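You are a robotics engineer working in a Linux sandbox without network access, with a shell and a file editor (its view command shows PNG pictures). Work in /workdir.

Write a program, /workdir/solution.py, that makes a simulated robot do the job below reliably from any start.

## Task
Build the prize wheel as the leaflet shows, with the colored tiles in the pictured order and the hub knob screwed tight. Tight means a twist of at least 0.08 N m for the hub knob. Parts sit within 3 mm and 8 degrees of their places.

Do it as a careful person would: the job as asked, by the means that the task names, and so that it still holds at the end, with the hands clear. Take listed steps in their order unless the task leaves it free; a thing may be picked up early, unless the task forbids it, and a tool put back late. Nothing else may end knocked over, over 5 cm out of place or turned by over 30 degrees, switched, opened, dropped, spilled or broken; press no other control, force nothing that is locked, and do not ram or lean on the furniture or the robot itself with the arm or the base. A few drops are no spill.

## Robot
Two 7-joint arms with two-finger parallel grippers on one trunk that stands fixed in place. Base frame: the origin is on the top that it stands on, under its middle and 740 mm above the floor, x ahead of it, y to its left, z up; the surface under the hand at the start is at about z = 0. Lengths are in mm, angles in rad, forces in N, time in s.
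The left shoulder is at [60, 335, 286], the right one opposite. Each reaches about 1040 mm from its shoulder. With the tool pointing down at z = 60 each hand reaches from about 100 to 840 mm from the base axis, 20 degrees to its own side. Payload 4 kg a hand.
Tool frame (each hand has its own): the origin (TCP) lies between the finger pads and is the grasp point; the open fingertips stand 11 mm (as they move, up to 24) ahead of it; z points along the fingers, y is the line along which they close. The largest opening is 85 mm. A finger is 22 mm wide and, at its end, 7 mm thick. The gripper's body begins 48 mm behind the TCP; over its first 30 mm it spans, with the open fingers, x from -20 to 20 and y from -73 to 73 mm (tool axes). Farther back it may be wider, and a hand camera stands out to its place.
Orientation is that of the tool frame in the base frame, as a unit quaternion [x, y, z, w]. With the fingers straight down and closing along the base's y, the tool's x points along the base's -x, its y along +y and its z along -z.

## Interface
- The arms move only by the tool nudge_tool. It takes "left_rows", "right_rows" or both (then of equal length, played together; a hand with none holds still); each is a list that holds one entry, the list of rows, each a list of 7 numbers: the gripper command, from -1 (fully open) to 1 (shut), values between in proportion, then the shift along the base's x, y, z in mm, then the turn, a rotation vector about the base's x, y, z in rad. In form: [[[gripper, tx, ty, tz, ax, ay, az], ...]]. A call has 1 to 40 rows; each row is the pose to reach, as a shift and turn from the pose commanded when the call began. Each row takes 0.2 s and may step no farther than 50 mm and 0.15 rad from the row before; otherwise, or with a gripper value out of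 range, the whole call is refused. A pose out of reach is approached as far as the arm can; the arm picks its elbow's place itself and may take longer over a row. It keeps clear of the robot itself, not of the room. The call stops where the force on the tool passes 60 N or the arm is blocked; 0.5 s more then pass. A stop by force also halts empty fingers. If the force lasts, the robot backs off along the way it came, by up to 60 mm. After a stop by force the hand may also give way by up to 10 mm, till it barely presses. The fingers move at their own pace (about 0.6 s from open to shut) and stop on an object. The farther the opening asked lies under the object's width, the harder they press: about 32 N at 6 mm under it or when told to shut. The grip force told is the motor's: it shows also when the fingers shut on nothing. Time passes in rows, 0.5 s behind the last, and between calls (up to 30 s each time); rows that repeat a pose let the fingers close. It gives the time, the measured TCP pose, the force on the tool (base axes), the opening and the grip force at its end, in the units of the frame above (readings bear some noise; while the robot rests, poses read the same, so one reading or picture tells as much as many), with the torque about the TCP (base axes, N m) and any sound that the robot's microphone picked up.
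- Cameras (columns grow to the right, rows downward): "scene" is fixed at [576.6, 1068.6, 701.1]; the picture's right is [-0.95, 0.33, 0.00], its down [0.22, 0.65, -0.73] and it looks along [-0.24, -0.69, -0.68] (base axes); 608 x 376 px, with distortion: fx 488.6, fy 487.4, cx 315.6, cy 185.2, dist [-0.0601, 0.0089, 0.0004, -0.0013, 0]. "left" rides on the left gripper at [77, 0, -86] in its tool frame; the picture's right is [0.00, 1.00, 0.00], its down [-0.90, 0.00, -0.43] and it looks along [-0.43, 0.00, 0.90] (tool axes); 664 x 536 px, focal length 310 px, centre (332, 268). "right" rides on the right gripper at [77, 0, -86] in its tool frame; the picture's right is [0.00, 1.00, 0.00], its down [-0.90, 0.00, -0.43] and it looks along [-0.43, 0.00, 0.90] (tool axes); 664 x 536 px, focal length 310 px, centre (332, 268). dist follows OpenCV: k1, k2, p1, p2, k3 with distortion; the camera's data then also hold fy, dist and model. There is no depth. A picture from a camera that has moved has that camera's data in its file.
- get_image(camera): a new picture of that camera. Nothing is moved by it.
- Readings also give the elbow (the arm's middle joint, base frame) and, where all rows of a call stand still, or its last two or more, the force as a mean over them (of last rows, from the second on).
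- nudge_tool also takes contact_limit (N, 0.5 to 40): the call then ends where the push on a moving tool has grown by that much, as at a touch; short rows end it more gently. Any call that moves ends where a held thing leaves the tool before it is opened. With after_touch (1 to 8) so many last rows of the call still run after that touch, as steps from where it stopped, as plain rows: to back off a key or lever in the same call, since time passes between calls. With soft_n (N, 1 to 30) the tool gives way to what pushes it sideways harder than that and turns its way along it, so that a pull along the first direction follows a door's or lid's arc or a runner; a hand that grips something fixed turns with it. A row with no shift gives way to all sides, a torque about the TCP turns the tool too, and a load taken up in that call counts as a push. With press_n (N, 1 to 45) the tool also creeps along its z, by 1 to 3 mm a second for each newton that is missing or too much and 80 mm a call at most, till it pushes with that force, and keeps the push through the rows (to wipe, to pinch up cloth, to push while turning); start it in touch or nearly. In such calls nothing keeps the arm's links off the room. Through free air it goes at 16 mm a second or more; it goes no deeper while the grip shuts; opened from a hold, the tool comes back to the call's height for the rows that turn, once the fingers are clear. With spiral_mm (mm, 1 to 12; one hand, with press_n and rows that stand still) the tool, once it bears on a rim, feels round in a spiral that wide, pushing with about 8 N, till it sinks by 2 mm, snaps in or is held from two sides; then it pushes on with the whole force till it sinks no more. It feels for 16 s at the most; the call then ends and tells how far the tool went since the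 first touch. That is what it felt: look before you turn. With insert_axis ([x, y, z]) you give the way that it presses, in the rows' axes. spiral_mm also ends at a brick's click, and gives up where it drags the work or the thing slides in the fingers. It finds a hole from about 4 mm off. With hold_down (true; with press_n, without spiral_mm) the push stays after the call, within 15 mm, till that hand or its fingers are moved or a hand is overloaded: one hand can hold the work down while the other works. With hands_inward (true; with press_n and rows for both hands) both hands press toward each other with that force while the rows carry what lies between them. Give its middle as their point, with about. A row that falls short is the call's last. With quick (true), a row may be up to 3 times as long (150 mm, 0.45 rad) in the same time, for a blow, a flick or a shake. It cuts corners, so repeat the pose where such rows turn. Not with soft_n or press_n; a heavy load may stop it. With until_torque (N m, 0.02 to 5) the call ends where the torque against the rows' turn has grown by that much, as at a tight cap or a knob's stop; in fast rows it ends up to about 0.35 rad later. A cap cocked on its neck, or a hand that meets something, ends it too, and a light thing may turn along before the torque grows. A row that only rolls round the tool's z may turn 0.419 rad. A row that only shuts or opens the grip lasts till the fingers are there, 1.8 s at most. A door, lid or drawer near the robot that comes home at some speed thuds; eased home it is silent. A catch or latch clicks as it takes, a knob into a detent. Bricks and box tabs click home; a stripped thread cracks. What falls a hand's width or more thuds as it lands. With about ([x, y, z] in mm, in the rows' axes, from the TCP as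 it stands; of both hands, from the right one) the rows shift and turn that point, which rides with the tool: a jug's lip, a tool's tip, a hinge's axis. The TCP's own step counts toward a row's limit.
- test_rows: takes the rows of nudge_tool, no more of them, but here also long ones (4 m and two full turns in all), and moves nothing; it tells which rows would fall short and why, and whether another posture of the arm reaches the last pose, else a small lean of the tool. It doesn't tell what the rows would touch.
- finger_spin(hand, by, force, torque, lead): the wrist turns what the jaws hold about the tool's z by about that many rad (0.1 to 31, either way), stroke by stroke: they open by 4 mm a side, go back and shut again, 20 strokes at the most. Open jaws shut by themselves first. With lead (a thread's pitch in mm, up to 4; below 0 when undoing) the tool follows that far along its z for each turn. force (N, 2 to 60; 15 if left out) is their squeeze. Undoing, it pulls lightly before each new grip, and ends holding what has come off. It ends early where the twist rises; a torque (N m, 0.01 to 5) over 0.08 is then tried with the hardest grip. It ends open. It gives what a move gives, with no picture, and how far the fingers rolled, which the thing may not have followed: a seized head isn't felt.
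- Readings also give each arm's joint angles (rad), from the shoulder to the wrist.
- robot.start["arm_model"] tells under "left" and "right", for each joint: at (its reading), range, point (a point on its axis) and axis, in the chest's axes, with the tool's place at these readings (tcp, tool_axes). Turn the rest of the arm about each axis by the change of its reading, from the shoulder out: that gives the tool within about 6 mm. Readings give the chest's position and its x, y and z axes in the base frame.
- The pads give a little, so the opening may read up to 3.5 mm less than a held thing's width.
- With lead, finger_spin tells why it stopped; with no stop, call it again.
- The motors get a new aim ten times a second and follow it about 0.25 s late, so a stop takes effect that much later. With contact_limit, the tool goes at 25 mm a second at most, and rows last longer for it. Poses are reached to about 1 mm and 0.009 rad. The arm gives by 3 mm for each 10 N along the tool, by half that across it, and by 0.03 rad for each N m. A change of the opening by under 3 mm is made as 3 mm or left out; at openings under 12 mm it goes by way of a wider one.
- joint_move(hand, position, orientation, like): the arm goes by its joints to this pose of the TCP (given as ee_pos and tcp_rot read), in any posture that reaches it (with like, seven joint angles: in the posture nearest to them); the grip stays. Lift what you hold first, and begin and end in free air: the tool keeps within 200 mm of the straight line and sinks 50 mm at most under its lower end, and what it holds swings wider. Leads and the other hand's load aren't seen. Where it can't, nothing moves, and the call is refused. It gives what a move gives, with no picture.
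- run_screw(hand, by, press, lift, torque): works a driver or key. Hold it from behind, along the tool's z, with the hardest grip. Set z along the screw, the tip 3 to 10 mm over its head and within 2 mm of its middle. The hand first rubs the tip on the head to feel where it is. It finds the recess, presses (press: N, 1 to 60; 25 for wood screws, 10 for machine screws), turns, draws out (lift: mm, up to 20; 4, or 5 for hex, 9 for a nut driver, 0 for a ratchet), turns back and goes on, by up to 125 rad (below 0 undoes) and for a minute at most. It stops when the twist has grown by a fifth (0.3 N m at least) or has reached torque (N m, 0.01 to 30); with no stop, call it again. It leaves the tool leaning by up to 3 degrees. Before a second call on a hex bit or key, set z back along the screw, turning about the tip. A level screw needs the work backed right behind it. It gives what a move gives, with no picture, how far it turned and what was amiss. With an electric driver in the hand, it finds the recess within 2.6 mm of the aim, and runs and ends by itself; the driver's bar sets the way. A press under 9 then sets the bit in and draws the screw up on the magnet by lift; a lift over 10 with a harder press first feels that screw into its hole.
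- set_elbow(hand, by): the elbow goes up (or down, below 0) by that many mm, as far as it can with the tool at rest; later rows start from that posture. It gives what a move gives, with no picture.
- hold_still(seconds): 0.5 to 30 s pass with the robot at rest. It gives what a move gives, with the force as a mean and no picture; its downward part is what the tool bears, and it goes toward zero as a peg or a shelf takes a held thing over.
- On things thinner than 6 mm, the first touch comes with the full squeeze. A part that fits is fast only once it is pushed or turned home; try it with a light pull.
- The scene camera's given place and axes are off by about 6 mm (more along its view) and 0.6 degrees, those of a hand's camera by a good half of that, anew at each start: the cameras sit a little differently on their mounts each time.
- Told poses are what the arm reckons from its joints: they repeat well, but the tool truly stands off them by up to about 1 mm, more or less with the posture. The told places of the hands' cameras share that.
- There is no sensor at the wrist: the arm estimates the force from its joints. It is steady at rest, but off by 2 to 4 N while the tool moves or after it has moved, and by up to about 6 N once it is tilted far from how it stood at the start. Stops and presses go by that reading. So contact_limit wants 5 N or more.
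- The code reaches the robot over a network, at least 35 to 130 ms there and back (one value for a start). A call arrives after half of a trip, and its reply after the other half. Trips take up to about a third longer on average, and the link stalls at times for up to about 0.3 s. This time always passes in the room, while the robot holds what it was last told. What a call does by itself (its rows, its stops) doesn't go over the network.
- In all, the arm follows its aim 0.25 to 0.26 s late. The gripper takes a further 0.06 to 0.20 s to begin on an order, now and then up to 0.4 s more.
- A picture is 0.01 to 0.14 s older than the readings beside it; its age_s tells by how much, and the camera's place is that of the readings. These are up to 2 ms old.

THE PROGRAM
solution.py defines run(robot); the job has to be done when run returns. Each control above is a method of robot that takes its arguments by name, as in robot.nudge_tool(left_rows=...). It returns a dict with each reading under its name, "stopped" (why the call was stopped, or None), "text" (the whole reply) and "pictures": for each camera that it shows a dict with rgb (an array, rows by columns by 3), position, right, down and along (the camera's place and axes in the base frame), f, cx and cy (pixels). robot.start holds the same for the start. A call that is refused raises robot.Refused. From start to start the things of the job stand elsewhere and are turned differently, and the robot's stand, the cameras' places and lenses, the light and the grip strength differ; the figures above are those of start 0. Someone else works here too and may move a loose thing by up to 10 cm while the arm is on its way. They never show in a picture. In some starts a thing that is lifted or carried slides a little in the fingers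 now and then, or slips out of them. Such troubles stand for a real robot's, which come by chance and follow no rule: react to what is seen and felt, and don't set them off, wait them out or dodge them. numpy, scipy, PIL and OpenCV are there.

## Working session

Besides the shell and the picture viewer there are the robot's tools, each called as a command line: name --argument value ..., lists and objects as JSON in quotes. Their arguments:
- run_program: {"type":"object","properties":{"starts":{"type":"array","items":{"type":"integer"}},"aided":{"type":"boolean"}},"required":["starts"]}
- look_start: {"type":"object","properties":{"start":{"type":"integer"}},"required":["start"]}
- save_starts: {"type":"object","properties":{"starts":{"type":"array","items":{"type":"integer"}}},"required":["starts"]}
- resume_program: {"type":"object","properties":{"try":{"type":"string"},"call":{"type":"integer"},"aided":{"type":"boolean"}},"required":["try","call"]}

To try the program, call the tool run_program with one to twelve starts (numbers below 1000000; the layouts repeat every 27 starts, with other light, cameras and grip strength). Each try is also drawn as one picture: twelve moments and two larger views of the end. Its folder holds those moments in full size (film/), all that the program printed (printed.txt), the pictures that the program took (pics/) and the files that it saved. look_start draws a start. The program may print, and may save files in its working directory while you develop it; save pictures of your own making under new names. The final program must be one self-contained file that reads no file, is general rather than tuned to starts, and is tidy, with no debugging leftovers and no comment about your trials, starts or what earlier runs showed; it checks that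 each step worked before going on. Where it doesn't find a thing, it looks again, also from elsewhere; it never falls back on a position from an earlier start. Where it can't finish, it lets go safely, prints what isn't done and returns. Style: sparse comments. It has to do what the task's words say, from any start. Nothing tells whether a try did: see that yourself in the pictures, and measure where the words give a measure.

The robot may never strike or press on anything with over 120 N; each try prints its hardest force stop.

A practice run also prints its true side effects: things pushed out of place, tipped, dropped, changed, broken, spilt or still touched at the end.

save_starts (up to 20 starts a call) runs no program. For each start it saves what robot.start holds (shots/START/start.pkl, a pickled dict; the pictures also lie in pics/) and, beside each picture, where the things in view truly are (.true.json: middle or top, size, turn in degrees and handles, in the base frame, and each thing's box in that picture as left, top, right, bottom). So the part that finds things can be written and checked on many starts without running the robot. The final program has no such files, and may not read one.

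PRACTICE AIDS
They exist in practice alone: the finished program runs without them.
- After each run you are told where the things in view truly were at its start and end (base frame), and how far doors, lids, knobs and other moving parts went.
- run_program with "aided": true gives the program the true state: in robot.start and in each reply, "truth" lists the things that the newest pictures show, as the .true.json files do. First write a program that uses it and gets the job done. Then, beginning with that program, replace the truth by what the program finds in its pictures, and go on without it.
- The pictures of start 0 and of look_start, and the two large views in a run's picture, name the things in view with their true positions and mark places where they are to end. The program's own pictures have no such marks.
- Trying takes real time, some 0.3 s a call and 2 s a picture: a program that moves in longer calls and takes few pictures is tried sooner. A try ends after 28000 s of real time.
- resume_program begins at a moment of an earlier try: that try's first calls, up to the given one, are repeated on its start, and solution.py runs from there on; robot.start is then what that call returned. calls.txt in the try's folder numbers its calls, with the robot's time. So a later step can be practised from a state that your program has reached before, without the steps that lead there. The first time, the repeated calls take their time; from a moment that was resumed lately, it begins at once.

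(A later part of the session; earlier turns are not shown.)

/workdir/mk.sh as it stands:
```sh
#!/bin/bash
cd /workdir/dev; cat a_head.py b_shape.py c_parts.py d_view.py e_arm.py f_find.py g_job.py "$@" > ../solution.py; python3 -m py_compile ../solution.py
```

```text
truly, at the start (base frame, mm): prize wheel foot middle [371.0, -314.0, 36.0], turned 138.0 degrees; ball bearing middle [733.0, -355.0, 19.0], turned 135.0 degrees; wooden wheel middle [592.0, -505.0, 16.0], turned 129.0 degrees; prize tile middle [168.0, -246.0, 7.0], turned 132.0 degrees; brass peg middle [718.0, -399.0, 27.0], turned 135.0 degrees; prize tile middle [338.0, -67.0, 7.0], turned 133.0 degrees; brass peg middle [690.0, -371.0, 27.0], turned 135.0 degrees; prize tile middle [181.0, -64.0, 7.0], turned 131.0 degrees; brass peg middle [661.0, -343.0, 27.0], turned 135.0 degrees; prize tile middle [101.0, -114.0, 7.0], turned 148.0 degrees; brass peg middle [633.0, -314.0, 27.0], turned 135.0 degrees; prize tile middle [267.0, -128.0, 7.0], turned 123.0 degrees; brass peg middle [605.0, -286.0, 27.0], turned 135.0 degrees; prize tile middle [346.0, 77.0, 7.0], turned 113.0 degrees; brass peg middle [576.0, -258.0, 27.0], turned 135.0 degrees; nylon washer middle [698.0, -320.0, 17.0], turned 135.0 degrees
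truly, at the end (base frame, mm): prize wheel foot middle [371.0, -314.0, 36.0], turned 138.0 degrees; ball bearing middle [733.0, -355.0, 19.0], turned 135.0 degrees; wooden wheel middle [592.0, -505.0, 16.0], turned 129.0 degrees; prize tile middle [168.0, -246.0, 7.0], turned 132.0 degrees; brass peg middle [718.0, -399.0, 27.0], turned 135.0 degrees; prize tile middle [338.0, -67.0, 7.0], turned 133.0 degrees; brass peg middle [690.0, -371.0, 27.0], turned 135.0 degrees; prize tile middle [181.0, -64.0, 7.0], turned 131.0 degrees; brass peg middle [661.0, -343.0, 27.0], turned 135.0 degrees; prize tile middle [101.0, -114.0, 7.0], turned 148.0 degrees; brass peg middle [633.0, -314.0, 27.0], turned 135.0 degrees; prize tile middle [267.0, -128.0, 7.0], turned 123.0 degrees; brass peg middle [605.0, -286.0, 27.0], turned 135.0 degrees; prize tile middle [346.0, 77.0, 7.0], turned 113.0 degrees; brass peg middle [576.0, -258.0, 27.0], turned 135.0 degrees; nylon washer middle [698.0, -320.0, 17.0], turned 135.0 degrees
[28 v3] recognise wheel True [ 590.8  -509.16    3.28] yaw 8.8 tilt 0.0
[28 v3] calibrated wheel 0.59 [ 76.54   3.52 -76.48]
[44 v6] recognise wheel True [ 590.77 -509.3     3.15] yaw 8.7 tilt 0.0
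[44 v6] calibrated wheel 0.57 [ 76.53   2.65 -76.68]
[61 v9] recognise wheel True [ 590.93 -509.27    3.12] yaw 8.7 tilt 0.0
[61 v9] calibrated wheel 0.59 [ 76.54   3.46 -76.42]
[78 v12] recognise wheel True [ 590.78 -508.91    3.16] yaw 8.7 tilt 0.0
[78 v12] calibrated wheel 0.60 [ 76.47   3.7  -76.55]
[78 v12] TROUBLE the hand's camera can't be measured
Traceback (most recent call last):
  File "solution.py", line 1500, in run
    job.run()
    ~~~~~~~^^
  File "solution.py", line 1393, in run
    self.survey()
    ~~~~~~~~~~~^^
  File "solution.py", line 1504, in survey
    s()
    ~^^
  File "solution.py", line 1104, in survey
    self.calibrate()
    ~~~~~~~~~~~~~~^^
  File "solution.py", line 1095, in calibrate
    raise Trouble("the hand's camera can't be measured")
<run_path>.Trouble: the hand's camera can't be measured

start 21: the program ran to its end; ended at 85 s after 73 calls; force stops 0; side effects: none; picture: runs/020_start21/film.png
truly, at the start (base frame, mm): prize wheel foot middle [376.0, 314.0, 36.0], turned -136.0 degrees; ball bearing middle [427.0, 662.0, 19.0], turned -135.0 degrees; wooden wheel middle [561.0, 481.0, 16.0], turned -137.0 degrees; prize tile middle [328.0, 114.0, 7.0], turned -136.0 degrees; brass peg middle [470.0, 647.0, 27.0], turned -135.0 degrees; prize tile middle [209.0, 322.0, 7.0], turned -139.0 degrees; brass peg middle [442.0, 619.0, 27.0], turned -135.0 degrees; prize tile middle [135.0, 127.0, 7.0], turned -133.0 degrees; brass peg middle [414.0, 590.0, 27.0], turned -135.0 degrees; prize tile middle [254.0, 7.0, 7.0], turned -152.0 degrees; brass peg middle [385.0, 562.0, 27.0], turned -135.0 degrees; prize tile middle [244.0, 187.0, 7.0], turned -140.0 degrees; brass peg middle [357.0, 534.0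, 27.0], turned -135.0 degrees; prize tile middle [62.0, 197.0, 7.0], turned -167.0 degrees; brass peg middle [329.0, 506.0, 27.0], turned -135.0 degrees; nylon washer middle [393.0, 629.0, 17.0], turned -133.0 degrees
truly, at the end (base frame, mm): prize wheel foot middle [376.0, 314.0, 36.0], turned -136.0 degrees; ball bearing middle [427.0, 662.0, 19.0], turned -135.0 degrees; wooden wheel middle [561.0, 481.0, 16.0], turned -137.0 degrees; prize tile middle [328.0, 114.0, 7.0], turned -136.0 degrees; brass peg middle [470.0, 647.0, 27.0], turned -135.0 degrees; prize tile middle [209.0, 322.0, 7.0], turned -139.0 degrees; brass peg middle [442.0, 619.0, 27.0], turned -135.0 degrees; prize tile middle [135.0, 127.0, 7.0], turned -133.0 degrees; brass peg middle [414.0, 590.0, 27.0], turned -135.0 degrees; prize tile middle [254.0, 7.0, 7.0], turned -152.0 degrees; brass peg middle [385.0, 562.0, 27.0], turned -135.0 degrees; prize tile middle [244.0, 187.0, 7.0], turned -140.0 degrees; brass peg middle [357.0, 534.0, 27.0], turned -135.0 degrees; prize tile middle [62.0, 197.0, 7.0], turned -167.0 degrees; brass peg middle [329.0, 506.0, 27.0], turned -135.0 degrees; nylon washer middle [393.0, 629.0, 17.0], turned -133.0 degrees
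0.97] yaw 45.0 tilt 0.0
[34 v5]     swivel left [-1.48  0.74 -1.01  1.77  0.72  1.05  1.91]
[35 v6]     swivel left [-1.21  0.83 -0.94  1.55  0.71  1.14  1.82]
[35 v7] recognise washer True [392.62 630.27  15.74] yaw 44.3 tilt 15.8
[35 v7] recognise bearing True [426.88 664.17  19.08] yaw 42.7 tilt 28.2
[35 v7] recognise knob True [360.   604.07  20.31] yaw 27.1 tilt 67.8
[41 v9] recognise stand True [201.62 410.93   0.4 ] yaw 44.9 tilt 2.4
[41 v9] recognise post True [231.4  441.2   43.47] yaw 45.3 tilt 0.0
[41 v9] recognise pointer True [171.17 381.03  21.38] yaw -134.8 tilt 0.0
[47 v11] recognise pink tile True [327.8  113.91   6.54] yaw 134.2 tilt 0.0
[47 v11] recognise green tile True [243.45 187.58   5.31] yaw 130.9 tilt 0.0
[54 v13] recognise blue tile True [209.82 322.73   5.7 ] yaw 131.0 tilt 0.0
[59 v15] recognise yellow tile True [135.66 126.53   5.75] yaw 137.3 tilt 0.0
[59 v15] recognise orange tile True [ 62.02 197.06   6.18] yaw 103.2 tilt 0.0
[64 v17] recognise purple tile True [255.02   7.09   5.77] yaw 118.5 tilt 5.7
[68 v19] recognise foot True [401.34 338.08  -0.23] yaw -136.4 tilt 0.0
[68 v19] at foot True [401.34 338.08  -0.23] yaw -136.4 tilt 0.0
[68 v19] at rack True [399.65 577.57  -0.97] yaw 45.0 tilt 0.0
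[68 v19] at stand True [201.62 410.93   0.4 ] yaw 44.9 tilt 2.4
[68 v19] at bearing True [426.88 664.17  19.08] yaw 42.7 tilt 28.2
[68 v19] at wheel True [560.82 482.14  -0.25] yaw 43.1 tilt 0.0
[68 v19] at pink tile True [327.8  113.91   6.54] yaw 134.2 tilt 0.0
[68 v19] at blue tile True [209.82 322.73   5.7 ] yaw 131.0 tilt 0.0
[68 v19] at yellow tile True [135.66 126.53   5.75] yaw 137.3 tilt 0.0
[68 v19] at purple tile True [255.02   7.09   5.77] yaw 118.5 tilt 5.7
[68 v19] at green tile True [243.45 187.58   5.31] yaw 130.9 tilt 0.0
[68 v19] at orange tile True [ 62.02 197.06   6.18] yaw 103.2 tilt 0.0
[68 v19] at peg True [328.93 506.88  26.03] yaw 45.0 tilt 0.0
[68 v19] at peg True [357.22 535.15  26.03] yaw 45.0 tilt 0.0
[68 v19] at peg True [385.51 563.43  26.03] yaw 45.0 tilt 0.0
[68 v19] at peg True [413.8  591.71  26.03] yaw 45.0 tilt 0.0
[68 v19] at peg True [442.09 619.99  26.03] yaw 45.0 tilt 0.0
[68 v19] at peg True [470.38 648.27  26.03] yaw 45.0 tilt 0.0
[68 v19] at washer True [392.62 630.27  15.74] yaw 44.3 tilt 15.8
[68 v19] at knob True [360.   604.07  20.31] yaw 27.1 tilt 67.8
[68 v19] at post True [231.4  441.2   43.47] yaw 45.3 tilt 0.0
[68 v19] at pointer True [171.17 381.03  21.38] yaw -134.8 tilt 0.0

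start 25: the program ran to its end; ended at 109 s after 96 calls; force stops 0; side effects: none; picture: runs/020_start25/film.png
truly, at the start (base frame, mm): prize wheel foot middle [388.0, 304.0, 36.0], turned -155.0 degrees; ball bearing middle [426.0, 664.0, 19.0], turned -129.0 degrees; wooden wheel middle [576.0, 493.0, 16.0], turned -134.0 degrees; prize tile middle [277.0, 133.0, 7.0], turned -134.0 degrees; brass peg middle [470.0, 647.0, 27.0], turned -135.0 degrees; prize tile middle [159.0, 265.0, 7.0], turned -141.0 degrees; brass peg middle [442.0, 619.0, 27.0], turned -135.0 degrees; prize tile middle [132.0, 124.0, 7.0], turned -136.0 degrees; brass peg middle [414.0, 590.0, 27.0], turned -135.0 degrees; prize tile middle [257.0, -7.0, 7.0], turned -109.0 degrees; brass peg middle [385.0, 562.0, 27.0], turned -135.0 degrees; prize tile middle [198.0, 198.0, 7.0], turned -141.0 degrees; brass peg middle [357.0, 534.0, 27.0], turned -135.0 degrees; prize tile middle [30.0, 194.0, 7.0], turned -118.0 degrees; brass peg middle [329.0, 506.0, 27.0], turned -135.0 degrees; nylon washer middle [391.0, 627.0, 17.0], turned -135.0 degrees
truly, at the end (base frame, mm): prize wheel foot middle [388.0, 304.0, 36.0], turned -155.0 degrees; ball bearing middle [426.0, 664.0, 19.0], turned -129.0 degrees; wooden wheel middle [576.0, 493.0, 16.0], turned -134.0 degrees; prize tile middle [277.0, 133.0, 7.0], turned -134.0 degrees; brass peg middle [470.0, 647.0, 27.0], turned -135.0 degrees; prize tile middle [159.0, 265.0, 7.0], turned -141.0 degrees; brass peg middle [442.0, 619.0, 27.0], turned -135.0 degrees; prize tile middle [132.0, 124.0, 7.0], turned -136.0 degrees; brass peg middle [414.0, 590.0, 27.0], turned -135.0 degrees; prize tile middle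 [257.0, -7.0, 7.0], turned -109.0 degrees; brass peg middle [385.0, 562.0, 27.0], turned -135.0 degrees; prize tile middle [198.0, 198.0, 7.0], turned -141.0 degrees; brass peg middle [357.0, 534.0, 27.0], turned -135.0 degrees; prize tile middle [30.0, 194.0, 7.0], turned -118.0 degrees; brass peg middle [329.0, 506.0, 27.0], turned -135.0 degrees; nylon washer middle [391.0, 627.0, 17.0], turned -135.0 degrees
 16.  ] yaw 46.2 tilt 0.0
[60 v12] recognise pointer True [163.02 384.95  22.73] yaw -133.6 tilt 2.4
[64 v14] recognise post False [197.94 412.08  16.  ] yaw 46.2 tilt 0.0
[69 v16] recognise pink tile True [276.58 133.36   5.59] yaw 136.0 tilt 4.4
[69 v16] recognise green tile True [197.09 198.21   5.84] yaw 129.3 tilt 0.0
[75 v18] recognise blue tile True [158.36 264.87   5.64] yaw 129.1 tilt 0.0
[78 v18]     swivel left [ 0.14  0.13 -0.91  2.47  0.19  0.6   0.05]
[80 v19]     swivel left [ 0.57  0.14 -0.99  2.48  0.21  0.6  -0.48]
[80 v20] recognise yellow tile True [131.1  124.48   6.61] yaw 134.2 tilt 0.0
[83 v20]     swivel left [ 0.56  0.51 -0.8   2.01  0.5   0.83 -0.4 ]
[84 v22] recognise purple tile True [256.46  -6.38   5.96] yaw 161.2 tilt 0.0
[87 v22]     swivel left [ 0.58  0.36 -0.94  2.37  0.25  0.91 -0.47]
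[89 v23]     swivel left [ 0.98  0.43 -0.94  2.29  0.17  0.88 -0.79]
[89 v24] recognise orange tile True [ 27.52 190.98   5.8 ] yaw 149.2 tilt 8.1
[93 v24]     swivel left [-0.69  0.33 -0.86  2.27  0.4   0.69  0.8 ]
[94 v26] recognise foot True [418.46 318.34  -0.66] yaw -152.3 tilt 0.0
[94 v26] at foot True [418.46 318.34  -0.66] yaw -152.3 tilt 0.0
[94 v26] at rack True [398.78 576.23  -1.07] yaw 45.1 tilt 0.0
[94 v26] at stand True [199.13 410.48   5.65] yaw 45.0 tilt 4.0
[94 v26] at bearing True [424.72 663.69  20.13] yaw 45.6 tilt 11.4
[94 v26] at wheel True [575.52 492.54  -0.26] yaw 45.9 tilt 0.0
[94 v26] at pink tile True [276.58 133.36   5.59] yaw 136.0 tilt 4.4
[94 v26] at blue tile True [158.36 264.87   5.64] yaw 129.1 tilt 0.0
[94 v26] at yellow tile True [131.1  124.48   6.61] yaw 134.2 tilt 0.0
[94 v26] at purple tile True [256.46  -6.38   5.96] yaw 161.2 tilt 0.0
[94 v26] at green tile True [197.09 198.21   5.84] yaw 129.3 tilt 0.0
[94 v26] at orange tile True [ 27.52 190.98   5.8 ] yaw 149.2 tilt 8.1
[94 v26] at peg True [328.16 505.42  25.93] yaw 45.1 tilt 0.0
[94 v26] at peg True [356.41 533.74  25.93] yaw 45.1 tilt 0.0
[94 v26] at peg True [384.65 562.07  25.93] yaw 45.1 tilt 0.0
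[94 v26] at peg True [412.9  590.39  25.93] yaw 45.1 tilt 0.0
[94 v26] at peg True [441.15 618.71  25.93] yaw 45.1 tilt 0.0
[94 v26] at peg True [469.4  647.03  25.93] yaw 45.1 tilt 0.0
[94 v26] at washer True [390.2  627.06  16.93] yaw 45.1 tilt 8.6
[94 v26] at knob True [307.32 527.59  21.06] yaw 162.0 tilt 178.3
[94 v26] at post False [197.94 412.08  16.  ] yaw 46.2 tilt 0.0
[94 v26] at pointer True [163.02 384.95  22.73] yaw -133.6 tilt 2.4

start 10: the program ran to its end; ended at 93 s after 70 calls; force stops 0; side effects: none; picture: runs/020_start10/film.png
truly, at the start (base frame, mm): prize wheel foot middle [383.0, -290.0, 36.0], turned 136.0 degrees; ball bearing middle [740.0, -374.0, 12.0], turned 123.0 degrees; wooden wheel middle [537.0, -469.0, 16.0], turned 140.0 degrees; prize tile middle [165.0, -267.0, 7.0], turned 153.0 degrees; prize tile middle [338.0, -86.0, 7.0], turned 136.0 degrees; prize tile middle [198.0, -62.0, 7.0], turned 127.0 degrees; brass peg middle [661.0, -343.0, 27.0], turned 135.0 degrees; prize tile middle [99.0, -117.0, 7.0], turned 132.0 degrees; brass peg middle [633.0, -314.0, 27.0], turned 135.0 degrees; prize tile middle [271.0, -143.0, 7.0], turned 154.0 degrees; brass peg middle [605.0, -286.0, 27.0], turned 135.0 degrees; prize tile middle [284.0, 26.0, 7.0], turned 109.0 degrees; brass peg middle [576.0, -258.0, 27.0], turned 135.0 degrees; nylon washer middle [698.0, -320.0, 17.0], turned 135.0 degrees; pointer post middle [511.0, -160.0, 44.0], turned 135.0 degrees; red pointer middle [467.0, -101.0, 22.0], turned 137.0 degrees
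truly, at the end (base frame, mm): prize wheel foot middle [432.0, -264.0, 36.0], turned 137.0 degrees; ball bearing middle [740.0, -374.0, 12.0], turned 123.0 degrees; wooden wheel middle [537.0, -469.0, 16.0], turned 140.0 degrees; prize tile middle [165.0, -267.0, 7.0], turned 153.0 degrees; brass peg middle [718.0, -399.0, 27.0], turned 135.0 degrees; prize tile middle [338.0, -86.0, 7.0], turned 136.0 degrees; brass peg middle [690.0, -371.0, 27.0], turned 135.0 degrees; prize tile middle [198.0, -62.0, 7.0], turned 127.0 degrees; brass peg middle [661.0, -343.0, 27.0], turned 135.0 degrees; prize tile middle [99.0, -117.0, 7.0], turned 132.0 degrees; brass peg middle [633.0, -314.0, 27.0], turned 135.0 degrees; prize tile middle [271.0, -143.0, 7.0], turned 154.0 degrees; brass peg middle [605.0, -286.0, 27.0], turned 135.0 degrees; prize tile middle [284.0, 26.0, 7.0], turned 109.0 degrees; brass peg middle [576.0, -258.0, 27.0], turned 135.0 degrees; nylon washer middle [698.0, -320.0, 17.0], turned 135.0 degrees
0
[47 v7] recognise washer True [ 697.87 -320.43   17.07] yaw -45.1 tilt 9.8
[47 v7] recognise bearing True [ 740.08 -374.74   13.68] yaw -46.6 tilt 18.7
[47 v7] recognise knob True [ 637.36 -259.12   19.67] yaw -45.1 tilt 0.0
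[52 v9] recognise stand True [ 481.85 -129.71    3.52] yaw 135.2 tilt 10.1
[52 v9] recognise post False [ 486.84 -137.6    16.07] yaw 135.3 tilt 0.0
[52 v9] recognise pointer True [454.42 -89.55  21.38] yaw 136.7 tilt 0.0
[56 v11] recognise post False [ 486.84 -137.6    16.07] yaw 135.3 tilt 0.0
[62 v13] recognise pink tile True [ 164.91 -267.81    6.27] yaw 62.9 tilt 0.0
[67 v15] recognise blue tile True [337.13 -86.72   5.62] yaw 46.8 tilt 10.8
[67 v15] recognise green tile True [ 270.98 -143.92    5.62] yaw 64.6 tilt 0.0
[67 v15] recognise orange tile True [283.45  25.73   5.68] yaw 18.9 tilt 2.0
[71 v17] recognise yellow tile True [197.56 -62.15   5.67] yaw 37.0 tilt 10.5
[71 v17] recognise purple tile True [  98.47 -117.79    5.01] yaw 42.0 tilt 0.0
[76 v19] recognise foot True [ 456.31 -288.97   -0.52] yaw 136.7 tilt 0.0
[76 v19] at foot True [ 456.31 -288.97   -0.52] yaw 136.7 tilt 0.0
[76 v19] at rack True [ 646.9  -329.15   -0.79] yaw -45.1 tilt 0.0
[76 v19] at stand True [ 481.85 -129.71    3.52] yaw 135.2 tilt 10.1
[76 v19] at bearing True [ 740.08 -374.74   13.68] yaw -46.6 tilt 18.7
[76 v19] at wheel True [ 536.81 -470.4    -0.01] yaw 20.2 tilt 0.0
[76 v19] at pink tile True [ 164.91 -267.81    6.27] yaw 62.9 tilt 0.0
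[76 v19] at blue tile True [337.13 -86.72   5.62] yaw 46.8 tilt 10.8
[76 v19] at yellow tile True [197.56 -62.15   5.67] yaw 37.0 tilt 10.5
[76 v19] at purple tile True [  98.47 -117.79    5.01] yaw 42.0 tilt 0.0
[76 v19] at green tile True [ 270.98 -143.92    5.62] yaw 64.6 tilt 0.0
[76 v19] at orange tile True [283.45  25.73   5.68] yaw 18.9 tilt 2.0
[76 v19] at peg True [ 576.27 -258.35   26.21] yaw -45.1 tilt 0.0
[76 v19] at peg True [ 604.52 -286.67   26.21] yaw -45.1 tilt 0.0
[76 v19] at peg True [ 632.77 -314.99   26.21] yaw -45.1 tilt 0.0
[76 v19] at peg True [ 661.02 -343.31   26.21] yaw -45.1 tilt 0.0
[76 v19] at peg True [ 689.27 -371.63   26.21] yaw -45.1 tilt 0.0
[76 v19] at peg True [ 717.52 -399.94   26.21] yaw -45.1 tilt 0.0
[76 v19] at washer True [ 697.87 -320.43   17.07] yaw -45.1 tilt 9.8
[76 v19] at knob True [ 637.36 -259.12   19.67] yaw -45.1 tilt 0.0
[76 v19] at post False [ 486.84 -137.6    16.07] yaw 135.3 tilt 0.0
[76 v19] at pointer True [454.42 -89.55  21.38] yaw 136.7 tilt 0.0

start 1: the program ran to its end; ended at 85 s after 72 calls; force stops 0; side effects: none; picture: runs/020_start1/film.png
truly, at the start (base frame, mm): prize wheel foot middle [382.0, -292.0, 36.0], turned 135.0 degrees; ball bearing middle [739.0, -373.0, 12.0], turned 141.0 degrees; wooden wheel middle [595.0, -481.0, 16.0], turned 139.0 degrees; prize tile middle [206.0, -226.0, 7.0], turned 141.0 degrees; brass peg middle [718.0, -399.0, 27.0], turned 135.0 degrees; prize tile middle [361.0, -45.0, 7.0], turned 144.0 degrees; brass peg middle [690.0, -371.0, 27.0], turned 135.0 degrees; prize tile middle [175.0, -57.0, 7.0], turned 136.0 degrees; brass peg middle [661.0, -343.0, 27.0], turned 135.0 degrees; prize tile middle [130.0, -130.0, 7.0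], turned 120.0 degrees; brass peg middle [633.0, -314.0, 27.0], turned 135.0 degrees; prize tile middle [307.0, -118.0, 7.0], turned 170.0 degrees; brass peg middle [605.0, -286.0, 27.0], turned 135.0 degrees; prize tile middle [286.0, 37.0, 7.0], turned 122.0 degrees; brass peg middle [576.0, -258.0, 27.0], turned 135.0 degrees; nylon washer middle [698.0, -320.0, 17.0], turned 135.0 degrees
truly, at the end (base frame, mm): prize wheel foot middle [382.0, -292.0, 36.0], turned 135.0 degrees; ball bearing middle [739.0, -373.0, 12.0], turned 141.0 degrees; wooden wheel middle [595.0, -481.0, 16.0], turned 139.0 degrees; prize tile middle [206.0, -226.0, 7.0], turned 141.0 degrees; brass peg middle [718.0, -399.0, 27.0], turned 135.0 degrees; prize tile middle [361.0, -45.0, 7.0], turned 144.0 degrees; brass peg middle [690.0, -371.0, 27.0], turned 135.0 degrees; prize tile middle [175.0, -57.0, 7.0], turned 136.0 degrees; brass peg middle [661.0, -343.0, 27.0], turned 135.0 degrees; prize tile middle [130.0, -130.0, 7.0], turned 120.0 degrees; brass peg middle [633.0, -314.0, 27.0], turned 135.0 degrees; prize tile middle [307.0, -118.0, 7.0], turned 170.0 degrees; brass peg middle [605.0, -286.0, 27.0], turned 135.0 degrees; prize tile middle [286.0, 37.0, 7.0], turned 122.0 degrees; brass peg middle [576.0, -258.0, 27.0], turned 135.0 degrees; nylon washer middle [698.0, -320.0, 17.0], turned 135.0 degrees
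[42 v7] recognise washer True [ 697.2  -318.71   16.44] yaw -44.9 tilt 7.0
[42 v7] recognise bearing True [ 738.18 -371.87   11.03] yaw -45.0 tilt 0.0
[42 v7] recognise knob True [ 645.5  -263.47   20.12] yaw -45.0 tilt 0.0
[48 v9] recognise stand True [ 480.82 -128.06    2.71] yaw 135.1 tilt 10.0
[48 v9] recognise post False [ 485.09 -130.26   16.11] yaw 135.1 tilt 0.0
[48 v9] recognise pointer True [ 454.84 -107.33   22.28] yaw 139.7 tilt 11.9
[52 v11] recognise post False [ 485.09 -130.26   16.11] yaw 135.1 tilt 0.0
[58 v13] recognise pink tile True [ 204.26 -226.44    5.92] yaw 51.2 tilt 0.0
[58 v13] recognise purple tile True [ 128.83 -129.9     6.29] yaw 30.7 tilt 0.0
[62 v15] recognise blue tile True [359.5  -45.28   6.17] yaw 53.8 tilt 4.4
[62 v15] recognise green tile True [ 305.47 -117.47    5.82] yaw 80.5 tilt 0.0
[62 v15] recognise orange tile True [283.42  37.79   5.47] yaw 31.7 tilt 2.6
[66 v17] recognise yellow tile True [172.89 -57.1    5.79] yaw 46.1 tilt 3.3
[70 v19] recognise foot True [ 404.69 -315.86   -0.52] yaw 135.2 tilt 0.0
[70 v19] at foot True [ 404.69 -315.86   -0.52] yaw 135.2 tilt 0.0
[70 v19] at rack True [ 646.33 -327.13   -1.58] yaw -45.0 tilt 0.0
[70 v19] at stand True [ 480.82 -128.06    2.71] yaw 135.1 tilt 10.0
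[70 v19] at bearing True [ 738.18 -371.87   11.03] yaw -45.0 tilt 0.0
[70 v19] at wheel True [ 594.24 -480.39   -0.18] yaw 18.7 tilt 0.0
[70 v19] at pink tile True [ 204.26 -226.44    5.92] yaw 51.2 tilt 0.0
[70 v19] at blue tile True [359.5  -45.28   6.17] yaw 53.8 tilt 4.4
[70 v19] at yellow tile True [172.89 -57.1    5.79] yaw 46.1 tilt 3.3
[70 v19] at purple tile True [ 128.83 -129.9     6.29] yaw 30.7 tilt 0.0
[70 v19] at green tile True [ 305.47 -117.47    5.82] yaw 80.5 tilt 0.0
[70 v19] at orange tile True [283.42  37.79   5.47] yaw 31.7 tilt 2.6
[70 v19] at peg True [ 575.62 -256.42   25.42] yaw -45.0 tilt 0.0
[70 v19] at peg True [ 603.9  -284.71   25.42] yaw -45.0 tilt 0.0
[70 v19] at peg True [ 632.19 -312.99   25.42] yaw -45.0 tilt 0.0
[70 v19] at peg True [ 660.47 -341.28   25.42] yaw -45.0 tilt 0.0
[70 v19] at peg True [ 688.76 -369.56   25.42] yaw -45.0 tilt 0.0
[70 v19] at peg True [ 717.04 -397.85   25.42] yaw -45.0 tilt 0.0
[70 v19] at washer True [ 697.2  -318.71   16.44] yaw -44.9 tilt 7.0
[70 v19] at knob True [ 645.5  -263.47   20.12] yaw -45.0 tilt 0.0
[70 v19] at post False [ 485.09 -130.26   16.11] yaw 135.1 tilt 0.0
[70 v19] at pointer True [ 454.84 -107.33   22.28] yaw 139.7 tilt 11.9
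```

```bash
cd /workdir/dev && ls -la && wc -l *.py && cat mk.sh && cat a_head.py b_shape.py
```

```text
total 136
drwxr-xr-x  2 agent agent  4096 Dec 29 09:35 .
drwxr-xr-x 11 agent agent  4096 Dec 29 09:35 ..
-rw-r--r--  1 agent agent  2406 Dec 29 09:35 a_head.py
-rw-r--r--  1 agent agent  4914 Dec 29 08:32 b_shape.py
-rw-r--r--  1 agent agent  2354 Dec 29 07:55 base.py
-rw-r--r--  1 agent agent  4455 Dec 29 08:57 c_parts.py
-rw-r--r--  1 agent agent  9683 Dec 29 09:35 d_view.py
-rw-r--r--  1 agent agent  4249 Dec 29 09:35 dbg.py
-rw-r--r--  1 agent agent  1221 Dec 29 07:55 e1.py
-rw-r--r--  1 agent agent  8613 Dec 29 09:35 e_arm.py
-rw-r--r--  1 agent agent  4740 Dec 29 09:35 f_find.py
-rw-r--r--  1 agent agent 29039 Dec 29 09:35 g_job.py
-rw-r--r--  1 agent agent  2675 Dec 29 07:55 kin.py
-rw-r--r--  1 agent agent  4197 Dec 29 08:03 x1.py
-rw-r--r--  1 agent agent   861 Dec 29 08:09 x2.py
-rw-r--r--  1 agent agent   418 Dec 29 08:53 x3.py
-rw-r--r--  1 agent agent  1416 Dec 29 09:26 x4.py
-rw-r--r--  1 agent agent   287 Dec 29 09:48 y1.py
  103 a_head.py
  118 b_shape.py
   46 base.py
  107 c_parts.py
  204 d_view.py
   91 dbg.py
   33 e1.py
  189 e_arm.py
   92 f_find.py
  596 g_job.py
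   65 kin.py
   64 x1.py
   16 x2.py
    9 x3.py
   29 x4.py
    9 y1.py
 1771 totalcat: mk.sh: No such file or directory
```

```bash
cd /workdir/dev && cat c_parts.py d_view.py
```

```text
# ---------------------------------------------------------------- the kit

# The leaflet's view from above, counter-clockwise from the pointer.
TILE_ORDER = ("pink", "blue", "yellow", "purple", "green", "orange")

FOOT_TOP, SHOULDER, AXLE_TOP, POST_HOLE = 18.0, 57.5, 73.0, 126.0
POCKET_FLOOR, RIM_TOP, SOCKET_TOP, HUB_TOP, SOCKET_CIRCLE, TILE_CIRCLE = 5.0, 10.0, 17.0, 32.0, 92.5, 59.5
PEG_SLOTS = [(x, 0) for x in range(-100, 101, 40)]
STUDS = [(80, 42), (30, 42), (-30, 42)]


def foot_shape():
    s = Shape(2.5).cylinder(74.8, 0, 14, bottom=0.3, sides=0)
    s.prism(box(70, 143.8, -17.9, 17.9), 0, FOOT_TOP, bottom=0.3)
    s.step = 1.2
    s.loop(box(-4.4, 4.4, -4.4, 4.4) + (POST_HOLE, 0), FOOT_TOP)
    s.cylinder(3.9, FOOT_TOP, SHOULDER, top=0, bottom=0, sides=0.5)
    return s.cylinder(3, SHOULDER, AXLE_TOP, bottom=0, top=0.5)


def wheel_shape():
    s = Shape(3).solid(polygon(100, 24), 0, POCKET_FLOOR).ring(100, RIM_TOP).ring(84.7, RIM_TOP, weight=0.5)
    s.step = 1.4
    s.cylinder(17, POCKET_FLOOR, HUB_TOP, bottom=0.3, sides=0.5).ring(4.25, HUB_TOP)
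    for at in polygon(SOCKET_CIRCLE, 6):
        s.cylinder(6.75, RIM_TOP, SOCKET_TOP, at, bottom=0, sides=0).ring(3.2, SOCKET_TOP, at)
    return s


def tile_shape():
    a = np.radians(np.linspace(-28.7, 28.7, 9))
    outline = np.r_[[(35.1, -17.8)], 83.8 * np.c_[np.cos(a), np.sin(a)], [(35.1, 17.8)]]
    return Shape(1.5).prism(outline - (TILE_CIRCLE, 0), -6.5, 6.5, sides=0)


def post_shape():
    s = Shape(1.2).prism(box(-6.8, 6.8, -6.8, 6.8), -28, 28)
    tenon = box(-4, 4, -4, 4)
    return s.prism(tenon, 28, 39.4, bottom=0).prism(tenon, -39.4, -28, top=0)


def pointer_shape():
    s = Shape(1).prism([(-46, -0.6), (-12, -11.8), (11.8, -11.8), (11.8, 11.8), (-12, 11.8), (-46, 0.6)], -5.9, 5.9)
    return s.loop(box(-4.35, 4.35, -4.35, 4.35), 5.9).loop(box(-4.35, 4.35, -4.35, 4.35), -5.9)


def annulus(outer, half, *faces):
    s = Shape(0.9).cylinder(outer, -half, half)
    for r in faces:
        s.ring(r, half).ring(r, -half)
    return s


def long_rack_shape():
    s = Shape(3).prism(box(-135, 135, -25, 65), 0, 8, bottom=0.3, sides=0)
    s.step = 1.2
    for at in PEG_SLOTS:
        s.cylinder(7.2, 8, 20, at, top=0.3, bottom=0, sides=0).cylinder(4.7, 38, 45.6, at, bottom=0, sides=0)
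    for at in STUDS:
        s.solid(polygon(6, 8) + at, 8, 15).solid(polygon(2.7, 8) + at, 15, 25)
    return s


FOOT, WHEEL, TILE, POST, POINTER = foot_shape(), wheel_shape(), tile_shape(), post_shape(), pointer_shape()
BEARING = annulus(10.9, 3.5, 9.3, 6.0, 4.2)
WASHER = annulus(13.0, 2.0, 4.4)
PEG = Shape(0.8).cylinder(2.95, -19, 11, top=0, bottom=0.5).cylinder(4.7, 11, 18.6, top=0.6)
KNOB = Shape(1).cylinder(8.9, -13, 2, top=0).cylinder(14.9, 2, 12).ring(3, -13)
LONG_RACK = long_rack_shape()
SHORT_RACK = Shape(2).prism(box(-72.5, 72.5, -21, 21), 0, 16, bottom=0.5)
ARM_BASE = Shape(10).cylinder(58, -290, 70)


def tip_reach(gap):
    """How far the fingertips stand ahead of the TCP."""
    return float(np.sqrt(57.15 ** 2 - (gap / 2 - 6) ** 2) - 32.85)


def pads_shape(gap):
    s, tip = Shape(1), tip_reach(gap)
    for side in (-1, 1):
        inner, outer = side * gap / 2, side * (gap / 2 + 6.6)
        s.solid(box(-11, 11, *sorted((inner, outer))), tip - 37.3, tip)
        for x, y in ((11, inner), (11, outer), (-11, inner)):
            s.line((x, y, tip - 36), (x, y, tip - 6))
        s.line((-6, inner, tip), (6, inner, tip)).line((-10, inner, tip - 37.3), (10, inner, tip - 37.3))
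        s.line((11, inner, tip - 37.3), (11, outer, tip - 37.3))
    return s


@lru_cache(None)
def hand_shape(gap, margin=0.0, camera=True):
    s, tip = Shape(2), tip_reach(gap)
    for side in (-1, 1):
        def span(a, b):
            return sorted((side * (gap / 2 + a), side * (gap / 2 + b)))
        s.prism(box(-11 - margin, 11 + margin, *span(-margin, 6.6 + margin)), tip - 38, tip - 3.5 + margin, 0, 0)
        s.prism(box(-8 - margin, 8 + margin, *span(-margin, 6.6 + margin)), tip - 3.5, tip + margin, 1, 0, 0)
        s.prism(box(-9, 9, *span(6, 14)), tip - 38, tip - 7, 0, 0)
        s.solid(box(-15, 15, *span(1, 22)), tip - 48, tip - 36)
        s.solid(box(-21, 21, *sorted((side * (gap / 2 - 3), side * min(gap / 2 + 42, 76)))), -90, tip - 44)
    s.step = 10
    s.prism(box(-38, 38, -45, 45), -130, -58, 1, 0)
    if camera:
        s.prism(box(30, 102, -25, 25), -120, -70, 1, 0).prism(polygon(50, 8), -340, -130, 0, 0)
    return s

# ---------------------------------------------------------------- pictures

def sample(image, uv):
    uv = uv.astype(np.float32)
    return cv2.remap(image, uv[..., 0], uv[..., 1], cv2.INTER_LINEAR, borderMode=cv2.BORDER_CONSTANT)


def told_camera(picture):
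    axes = np.array([picture["right"], picture["down"], picture["along"]], float).T
    return Pose(picture["position"], Rot.from_matrix(axes).as_matrix())


# Log(R/G), log(B/G) and log(G), each less that of the table.
COLOURS = {
    "table": (0, 0, 0), "wood": (0.28, -0.19, 0), "brown": (0.42, -0.08, -0.9), "black": (0.11, 0.17, -0.9),
    "white": (0.12, 0.15, 0.3), "pink": (0.66, 0.39, -0.3), "red": (1.0, 0.15, -0.9), "orange": (0.68, -0.5, -0.2),
    "yellow": (0.28, -0.75, 0), "green": (-0.34, -0.37, -0.2), "teal": (-0.7, 0.13, -0.1),
    "dark teal": (-0.34, -0.03, -0.8), "blue": (-0.24, 0.64, -0.6), "purple": (0.46, 0.73, -0.9)}
TOLD_MOUNT = Pose((77, 0, -85.7), np.array([(0, 1, 0), (-0.90272, 0, -0.43023), (-0.43023, 0, 0.90272)]).T)


class Camera:
    def __init__(self, mount):
        self.mount = mount
        self.table, self.table_share = np.zeros(3), 0.0

    def classify(self, rgb):
        """The index in COLOURS of each pixel; the green table serves as the colour reference."""
        log = np.log(cv2.GaussianBlur(rgb.astype(np.float32), (0, 0), 0.8) + 4)
        tones = np.dstack([log[..., 0] - log[..., 1], log[..., 2] - log[..., 1], log[..., 1]])
        some = tones[::4, ::4].reshape(-1, 3)
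        greens = some[(some[:, 0] + some[:, 1] < -0.08) & (some[:, 0] < 0.03) & (some[:, 2] > 4.1)]
        if len(greens):
            greens = greens[np.abs(greens - np.median(greens, 0))[:, :2].max(1) < 0.08]
        if len(greens) / len(some) > min(self.table_share, 0.15):
            self.table, self.table_share = np.median(greens, 0), len(greens) / len(some)
        weights = np.float32([1, 1, 0.15])
        known = np.float32(list(COLOURS.values())) * weights
        return (((tones - np.float32(self.table)) * weights) @ known.T - (known ** 2).sum(1) / 2).argmax(2)


class View:
    """A picture, with the pose of the tool that carried the camera; the scene camera has no fingers."""

    def __init__(self, picture, camera, tool, gap=None):
        self.rgb, self.camera, self.tool, self.gap = picture["rgb"], camera, tool, gap
        self.f, self.centre = picture["f"], np.array([picture["cx"], picture["cy"]]) - 0.5
        self.size = np.array(self.rgb.shape[1::-1])
        if "dist" in picture:
            before, after = (np.array([[self.f, 0, self.centre[0]], [0, fy, self.centre[1]], [0, 0, 1]])
                             for fy in (picture["fy"], self.f))
            self.rgb = cv2.undistort(self.rgb, before, np.array(picture["dist"], float), None, after)
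        self.lab = cv2.GaussianBlur(cv2.cvtColor(self.rgb.astype(np.float32) / 255, cv2.COLOR_RGB2Lab), (0, 0), 0.7)
        self.hand = Shape() if gap is None else hand_shape(round(max(gap, 0) * 2) / 2, 0.8, False)

    @property
    def cam(self):
        return self.tool * self.camera.mount

    @cached_property
    def labels(self):
        return self.camera.classify(self.rgb)

    @cached_property
    def unhidden(self):
        return 1 - self.silhouette(self.hand, self.tool, np.zeros(2), 1, self.size)

    def coloured(self, colours):
        return np.isin(self.labels, [list(COLOURS).index(c) for c in colours]).astype(np.uint8) & self.unhidden

    def shows(self, X, colours):
        """The share of the points at which the picture has one of the colours."""
        u, v = np.round(self.project(X[self.sees(X)])).astype(int).T
        return self.coloured(colours)[v, u].sum() / len(X)

    def silhouette(self, shape, pose, corner, scale, size):
        mask = np.zeros(tuple(size[::-1]), np.uint8)
        for _, _, hull in shape.solids:
            uv = np.clip((self.project(pose(hull)) - corner) * scale, -2e4, 2e4)
            cv2.fillConvexPoly(mask, cv2.convexHull(np.round(uv * 16).astype(np.int32)), 1, cv2.LINE_8, 4)
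        return mask

    def project(self, X):
        cam = self.cam
        q = (X - cam.p) @ cam.R
        return q[..., :2] / np.maximum(q[..., 2:], 1) * self.f + self.centre

    def rays(self, uv):
        xy = (np.asarray(uv, float) - self.centre) / self.f
        return unit(np.concatenate([xy, np.ones_like(xy[..., :1])], -1) @ self.cam.R.T)

    def on_level(self, uv, z):
        d, eye = self.rays(uv), self.cam.p
        return eye + d * (z - eye[2]) / np.minimum(d[..., 2:], -0.05)

    def sees(self, X, others=()):
        uv = self.project(X)
        seen = ((uv > 4) & (uv < self.size - 5)).all(1)
        for shape, pose in ((self.hand, self.tool), *others):
            back = pose.inv()
            seen[seen] = ~shape.hides(back(X[seen]), back(self.cam.p))
        return seen

    def nearest_edges(self, uv, normal, span):
        """Offset along each normal to the best edge in the picture, and that edge's contrast."""
        t = np.arange(-span - 1, span + 1.01, 0.5)
        along = np.c_[-normal[:, 1], normal[:, 0]]
        lines = [sample(self.lab, (uv + s * along)[:, None] + t[None, :, None] * normal[:, None]) for s in (-1, 0, 1)]
        profile = sum(lines) / 3
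        slope = np.linalg.norm(profile[:, 3:] - profile[:, :-3], axis=2) / 1.5
        t = t[1:-2] + 0.25
        mid = slope[:, 1:-1]
        peak = (mid >= slope[:, :-2]) & (mid > slope[:, 2:])
        score = np.where(peak, np.minimum(mid, 12) * np.exp(-0.5 * (t[1:-1] / (0.7 * span)) ** 2), 0)
        k, i = score.argmax(1) + 1, np.arange(len(uv))
        a, b, c = slope[i, k - 1], slope[i, k], slope[i, k + 1]
        offset = t[k] + 0.25 * (a - c) / np.minimum(a - 2 * b + c, -1e-6)
        found = score.max(1) > 0
        return np.where(found, offset, span), np.where(found, b, 0)

    def match(self, shape, pose, span, others=()):
        """Edge points of a part, the gradients of their picture offsets, these offsets and their weights."""
        cam = self.cam
        P, T, W = shape.edges(pose.inv()(cam.p))
        X, T = pose(P), T @ pose.R.T
        seen = self.sees(X, others)
        X, T, W = X[seen], T[seen], W[seen]
        if not len(X):
            return X, X, W, W, W
        uv = self.project(X)
        along = unit(self.project(X + 0.05 * T) - uv + 1e-12)
        normal = np.c_[-along[:, 1], along[:, 0]]
        offset, contrast = self.nearest_edges(uv, normal, span)
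        q = (X - cam.p) @ cam.R
        gradient = np.c_[normal, -(normal * q[:, :2]).sum(1) / q[:, 2]] * self.f / q[:, 2:] @ cam.R.T
        return X, gradient, offset, W * np.clip((contrast - 0.8) / 3, 0, 1), W


def robust_step(J, offset, weight, prior, pull, span):
    step = np.zeros(J.shape[1])
    for _ in range(5):
        w = weight / (1 + ((offset - J @ step) / (0.3 * span)) ** 2)
        step = np.linalg.solve(J.T @ (J * w[:, None]) + prior, J.T @ (w * offset) + prior @ pull)
    return step


COARSE, FINE = (10, 7, 5, 3, 2, 1.5), (4, 3, 2, 1.5)
SIXTH = np.radians(range(-28, 29, 4))


def best(poses):
    return max(poses, key=lambda pose: pose.support)


def fit(views, shape, pose, sigma, spans=FINE, others=(), axes=None, anchor=None):
    """Refines a pose on the edges in the views. sigma: how far it may shift (mm) and turn (rad) along the axes.

    The result carries its support, the share of visible edges that were found, and their count.
    """
    axes = np.eye(3) if axes is None else axes
    anchor = anchor or pose
    prior = np.diag(1 / np.maximum(sigma, 1e-5) ** 2)
    support = count = 0
    for span in spans:
        X, G, offset, weight, full = (np.concatenate(a) for a in zip(*(v.match(shape, pose, span, others) for v in views)))
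        count = len(X)
        if count < 12:
            support = 0
            break
        J = np.c_[G @ axes, np.cross(X - pose.p, G) @ axes]
        pull = np.r_[(anchor.p - pose.p) @ axes, rotv(anchor.R @ pose.R.T) @ axes]
        step = robust_step(J, offset, weight, prior, pull, span)
        pose = pose.turned(rotm(axes @ step[3:])).shifted(axes @ step[:3])
        support = float((np.minimum(2 * weight, full) * (np.abs(offset - J @ step) < 0.8)).sum() / full.sum())
    pose = Pose(pose.p, pose.R)
    pose.support, pose.count = support, count
    return pose


def calibrate(camera, views, shape=None, pose=None, spans=FINE):
    """Fits the camera's mount to the finger pads and, if given, to a level part seen from several sides."""
    prior = np.diag(1 / np.array([5, 5, 5, 0.008, 0.008, 0.008, 20, 20, 2, 0.3]) ** 2)
    support = 0
    for span in spans:
        rows = []
        for v in views:
            hand = v.hand
            for part, at, moves in ((pads_shape(v.gap), v.tool, 0), (shape, pose, 1)):
                v.hand = hand if moves else Shape()
                if part is not None:
                    X, G, offset, weight, full = v.match(part, at, span)
                    J = np.c_[-G @ v.tool.R, -np.cross(X - v.cam.p, G) @ v.tool.R,
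                              moves * G, moves * np.cross(X - at.p, G)[:, 2]]
                    rows.append((J, offset, weight, full))
        J, offset, weight, full = (np.concatenate(a) for a in zip(*rows))
        pull = np.r_[TOLD_MOUNT.p - camera.mount.p, rotv(TOLD_MOUNT.R @ camera.mount.R.T), 0, 0, 0, 0]
        step = robust_step(J, offset, weight, prior, pull, span)
        camera.mount = camera.mount.turned(rotm(step[3:6])).shifted(step[:3])
        if shape is not None:
            pose = pose.turned(rotm(EZ * step[9])).shifted(step[6:9])
        support = float((np.minimum(2 * weight, full) * (np.abs(offset - J @ step) < 0.8)).sum() / full.sum())
    return pose, support
```

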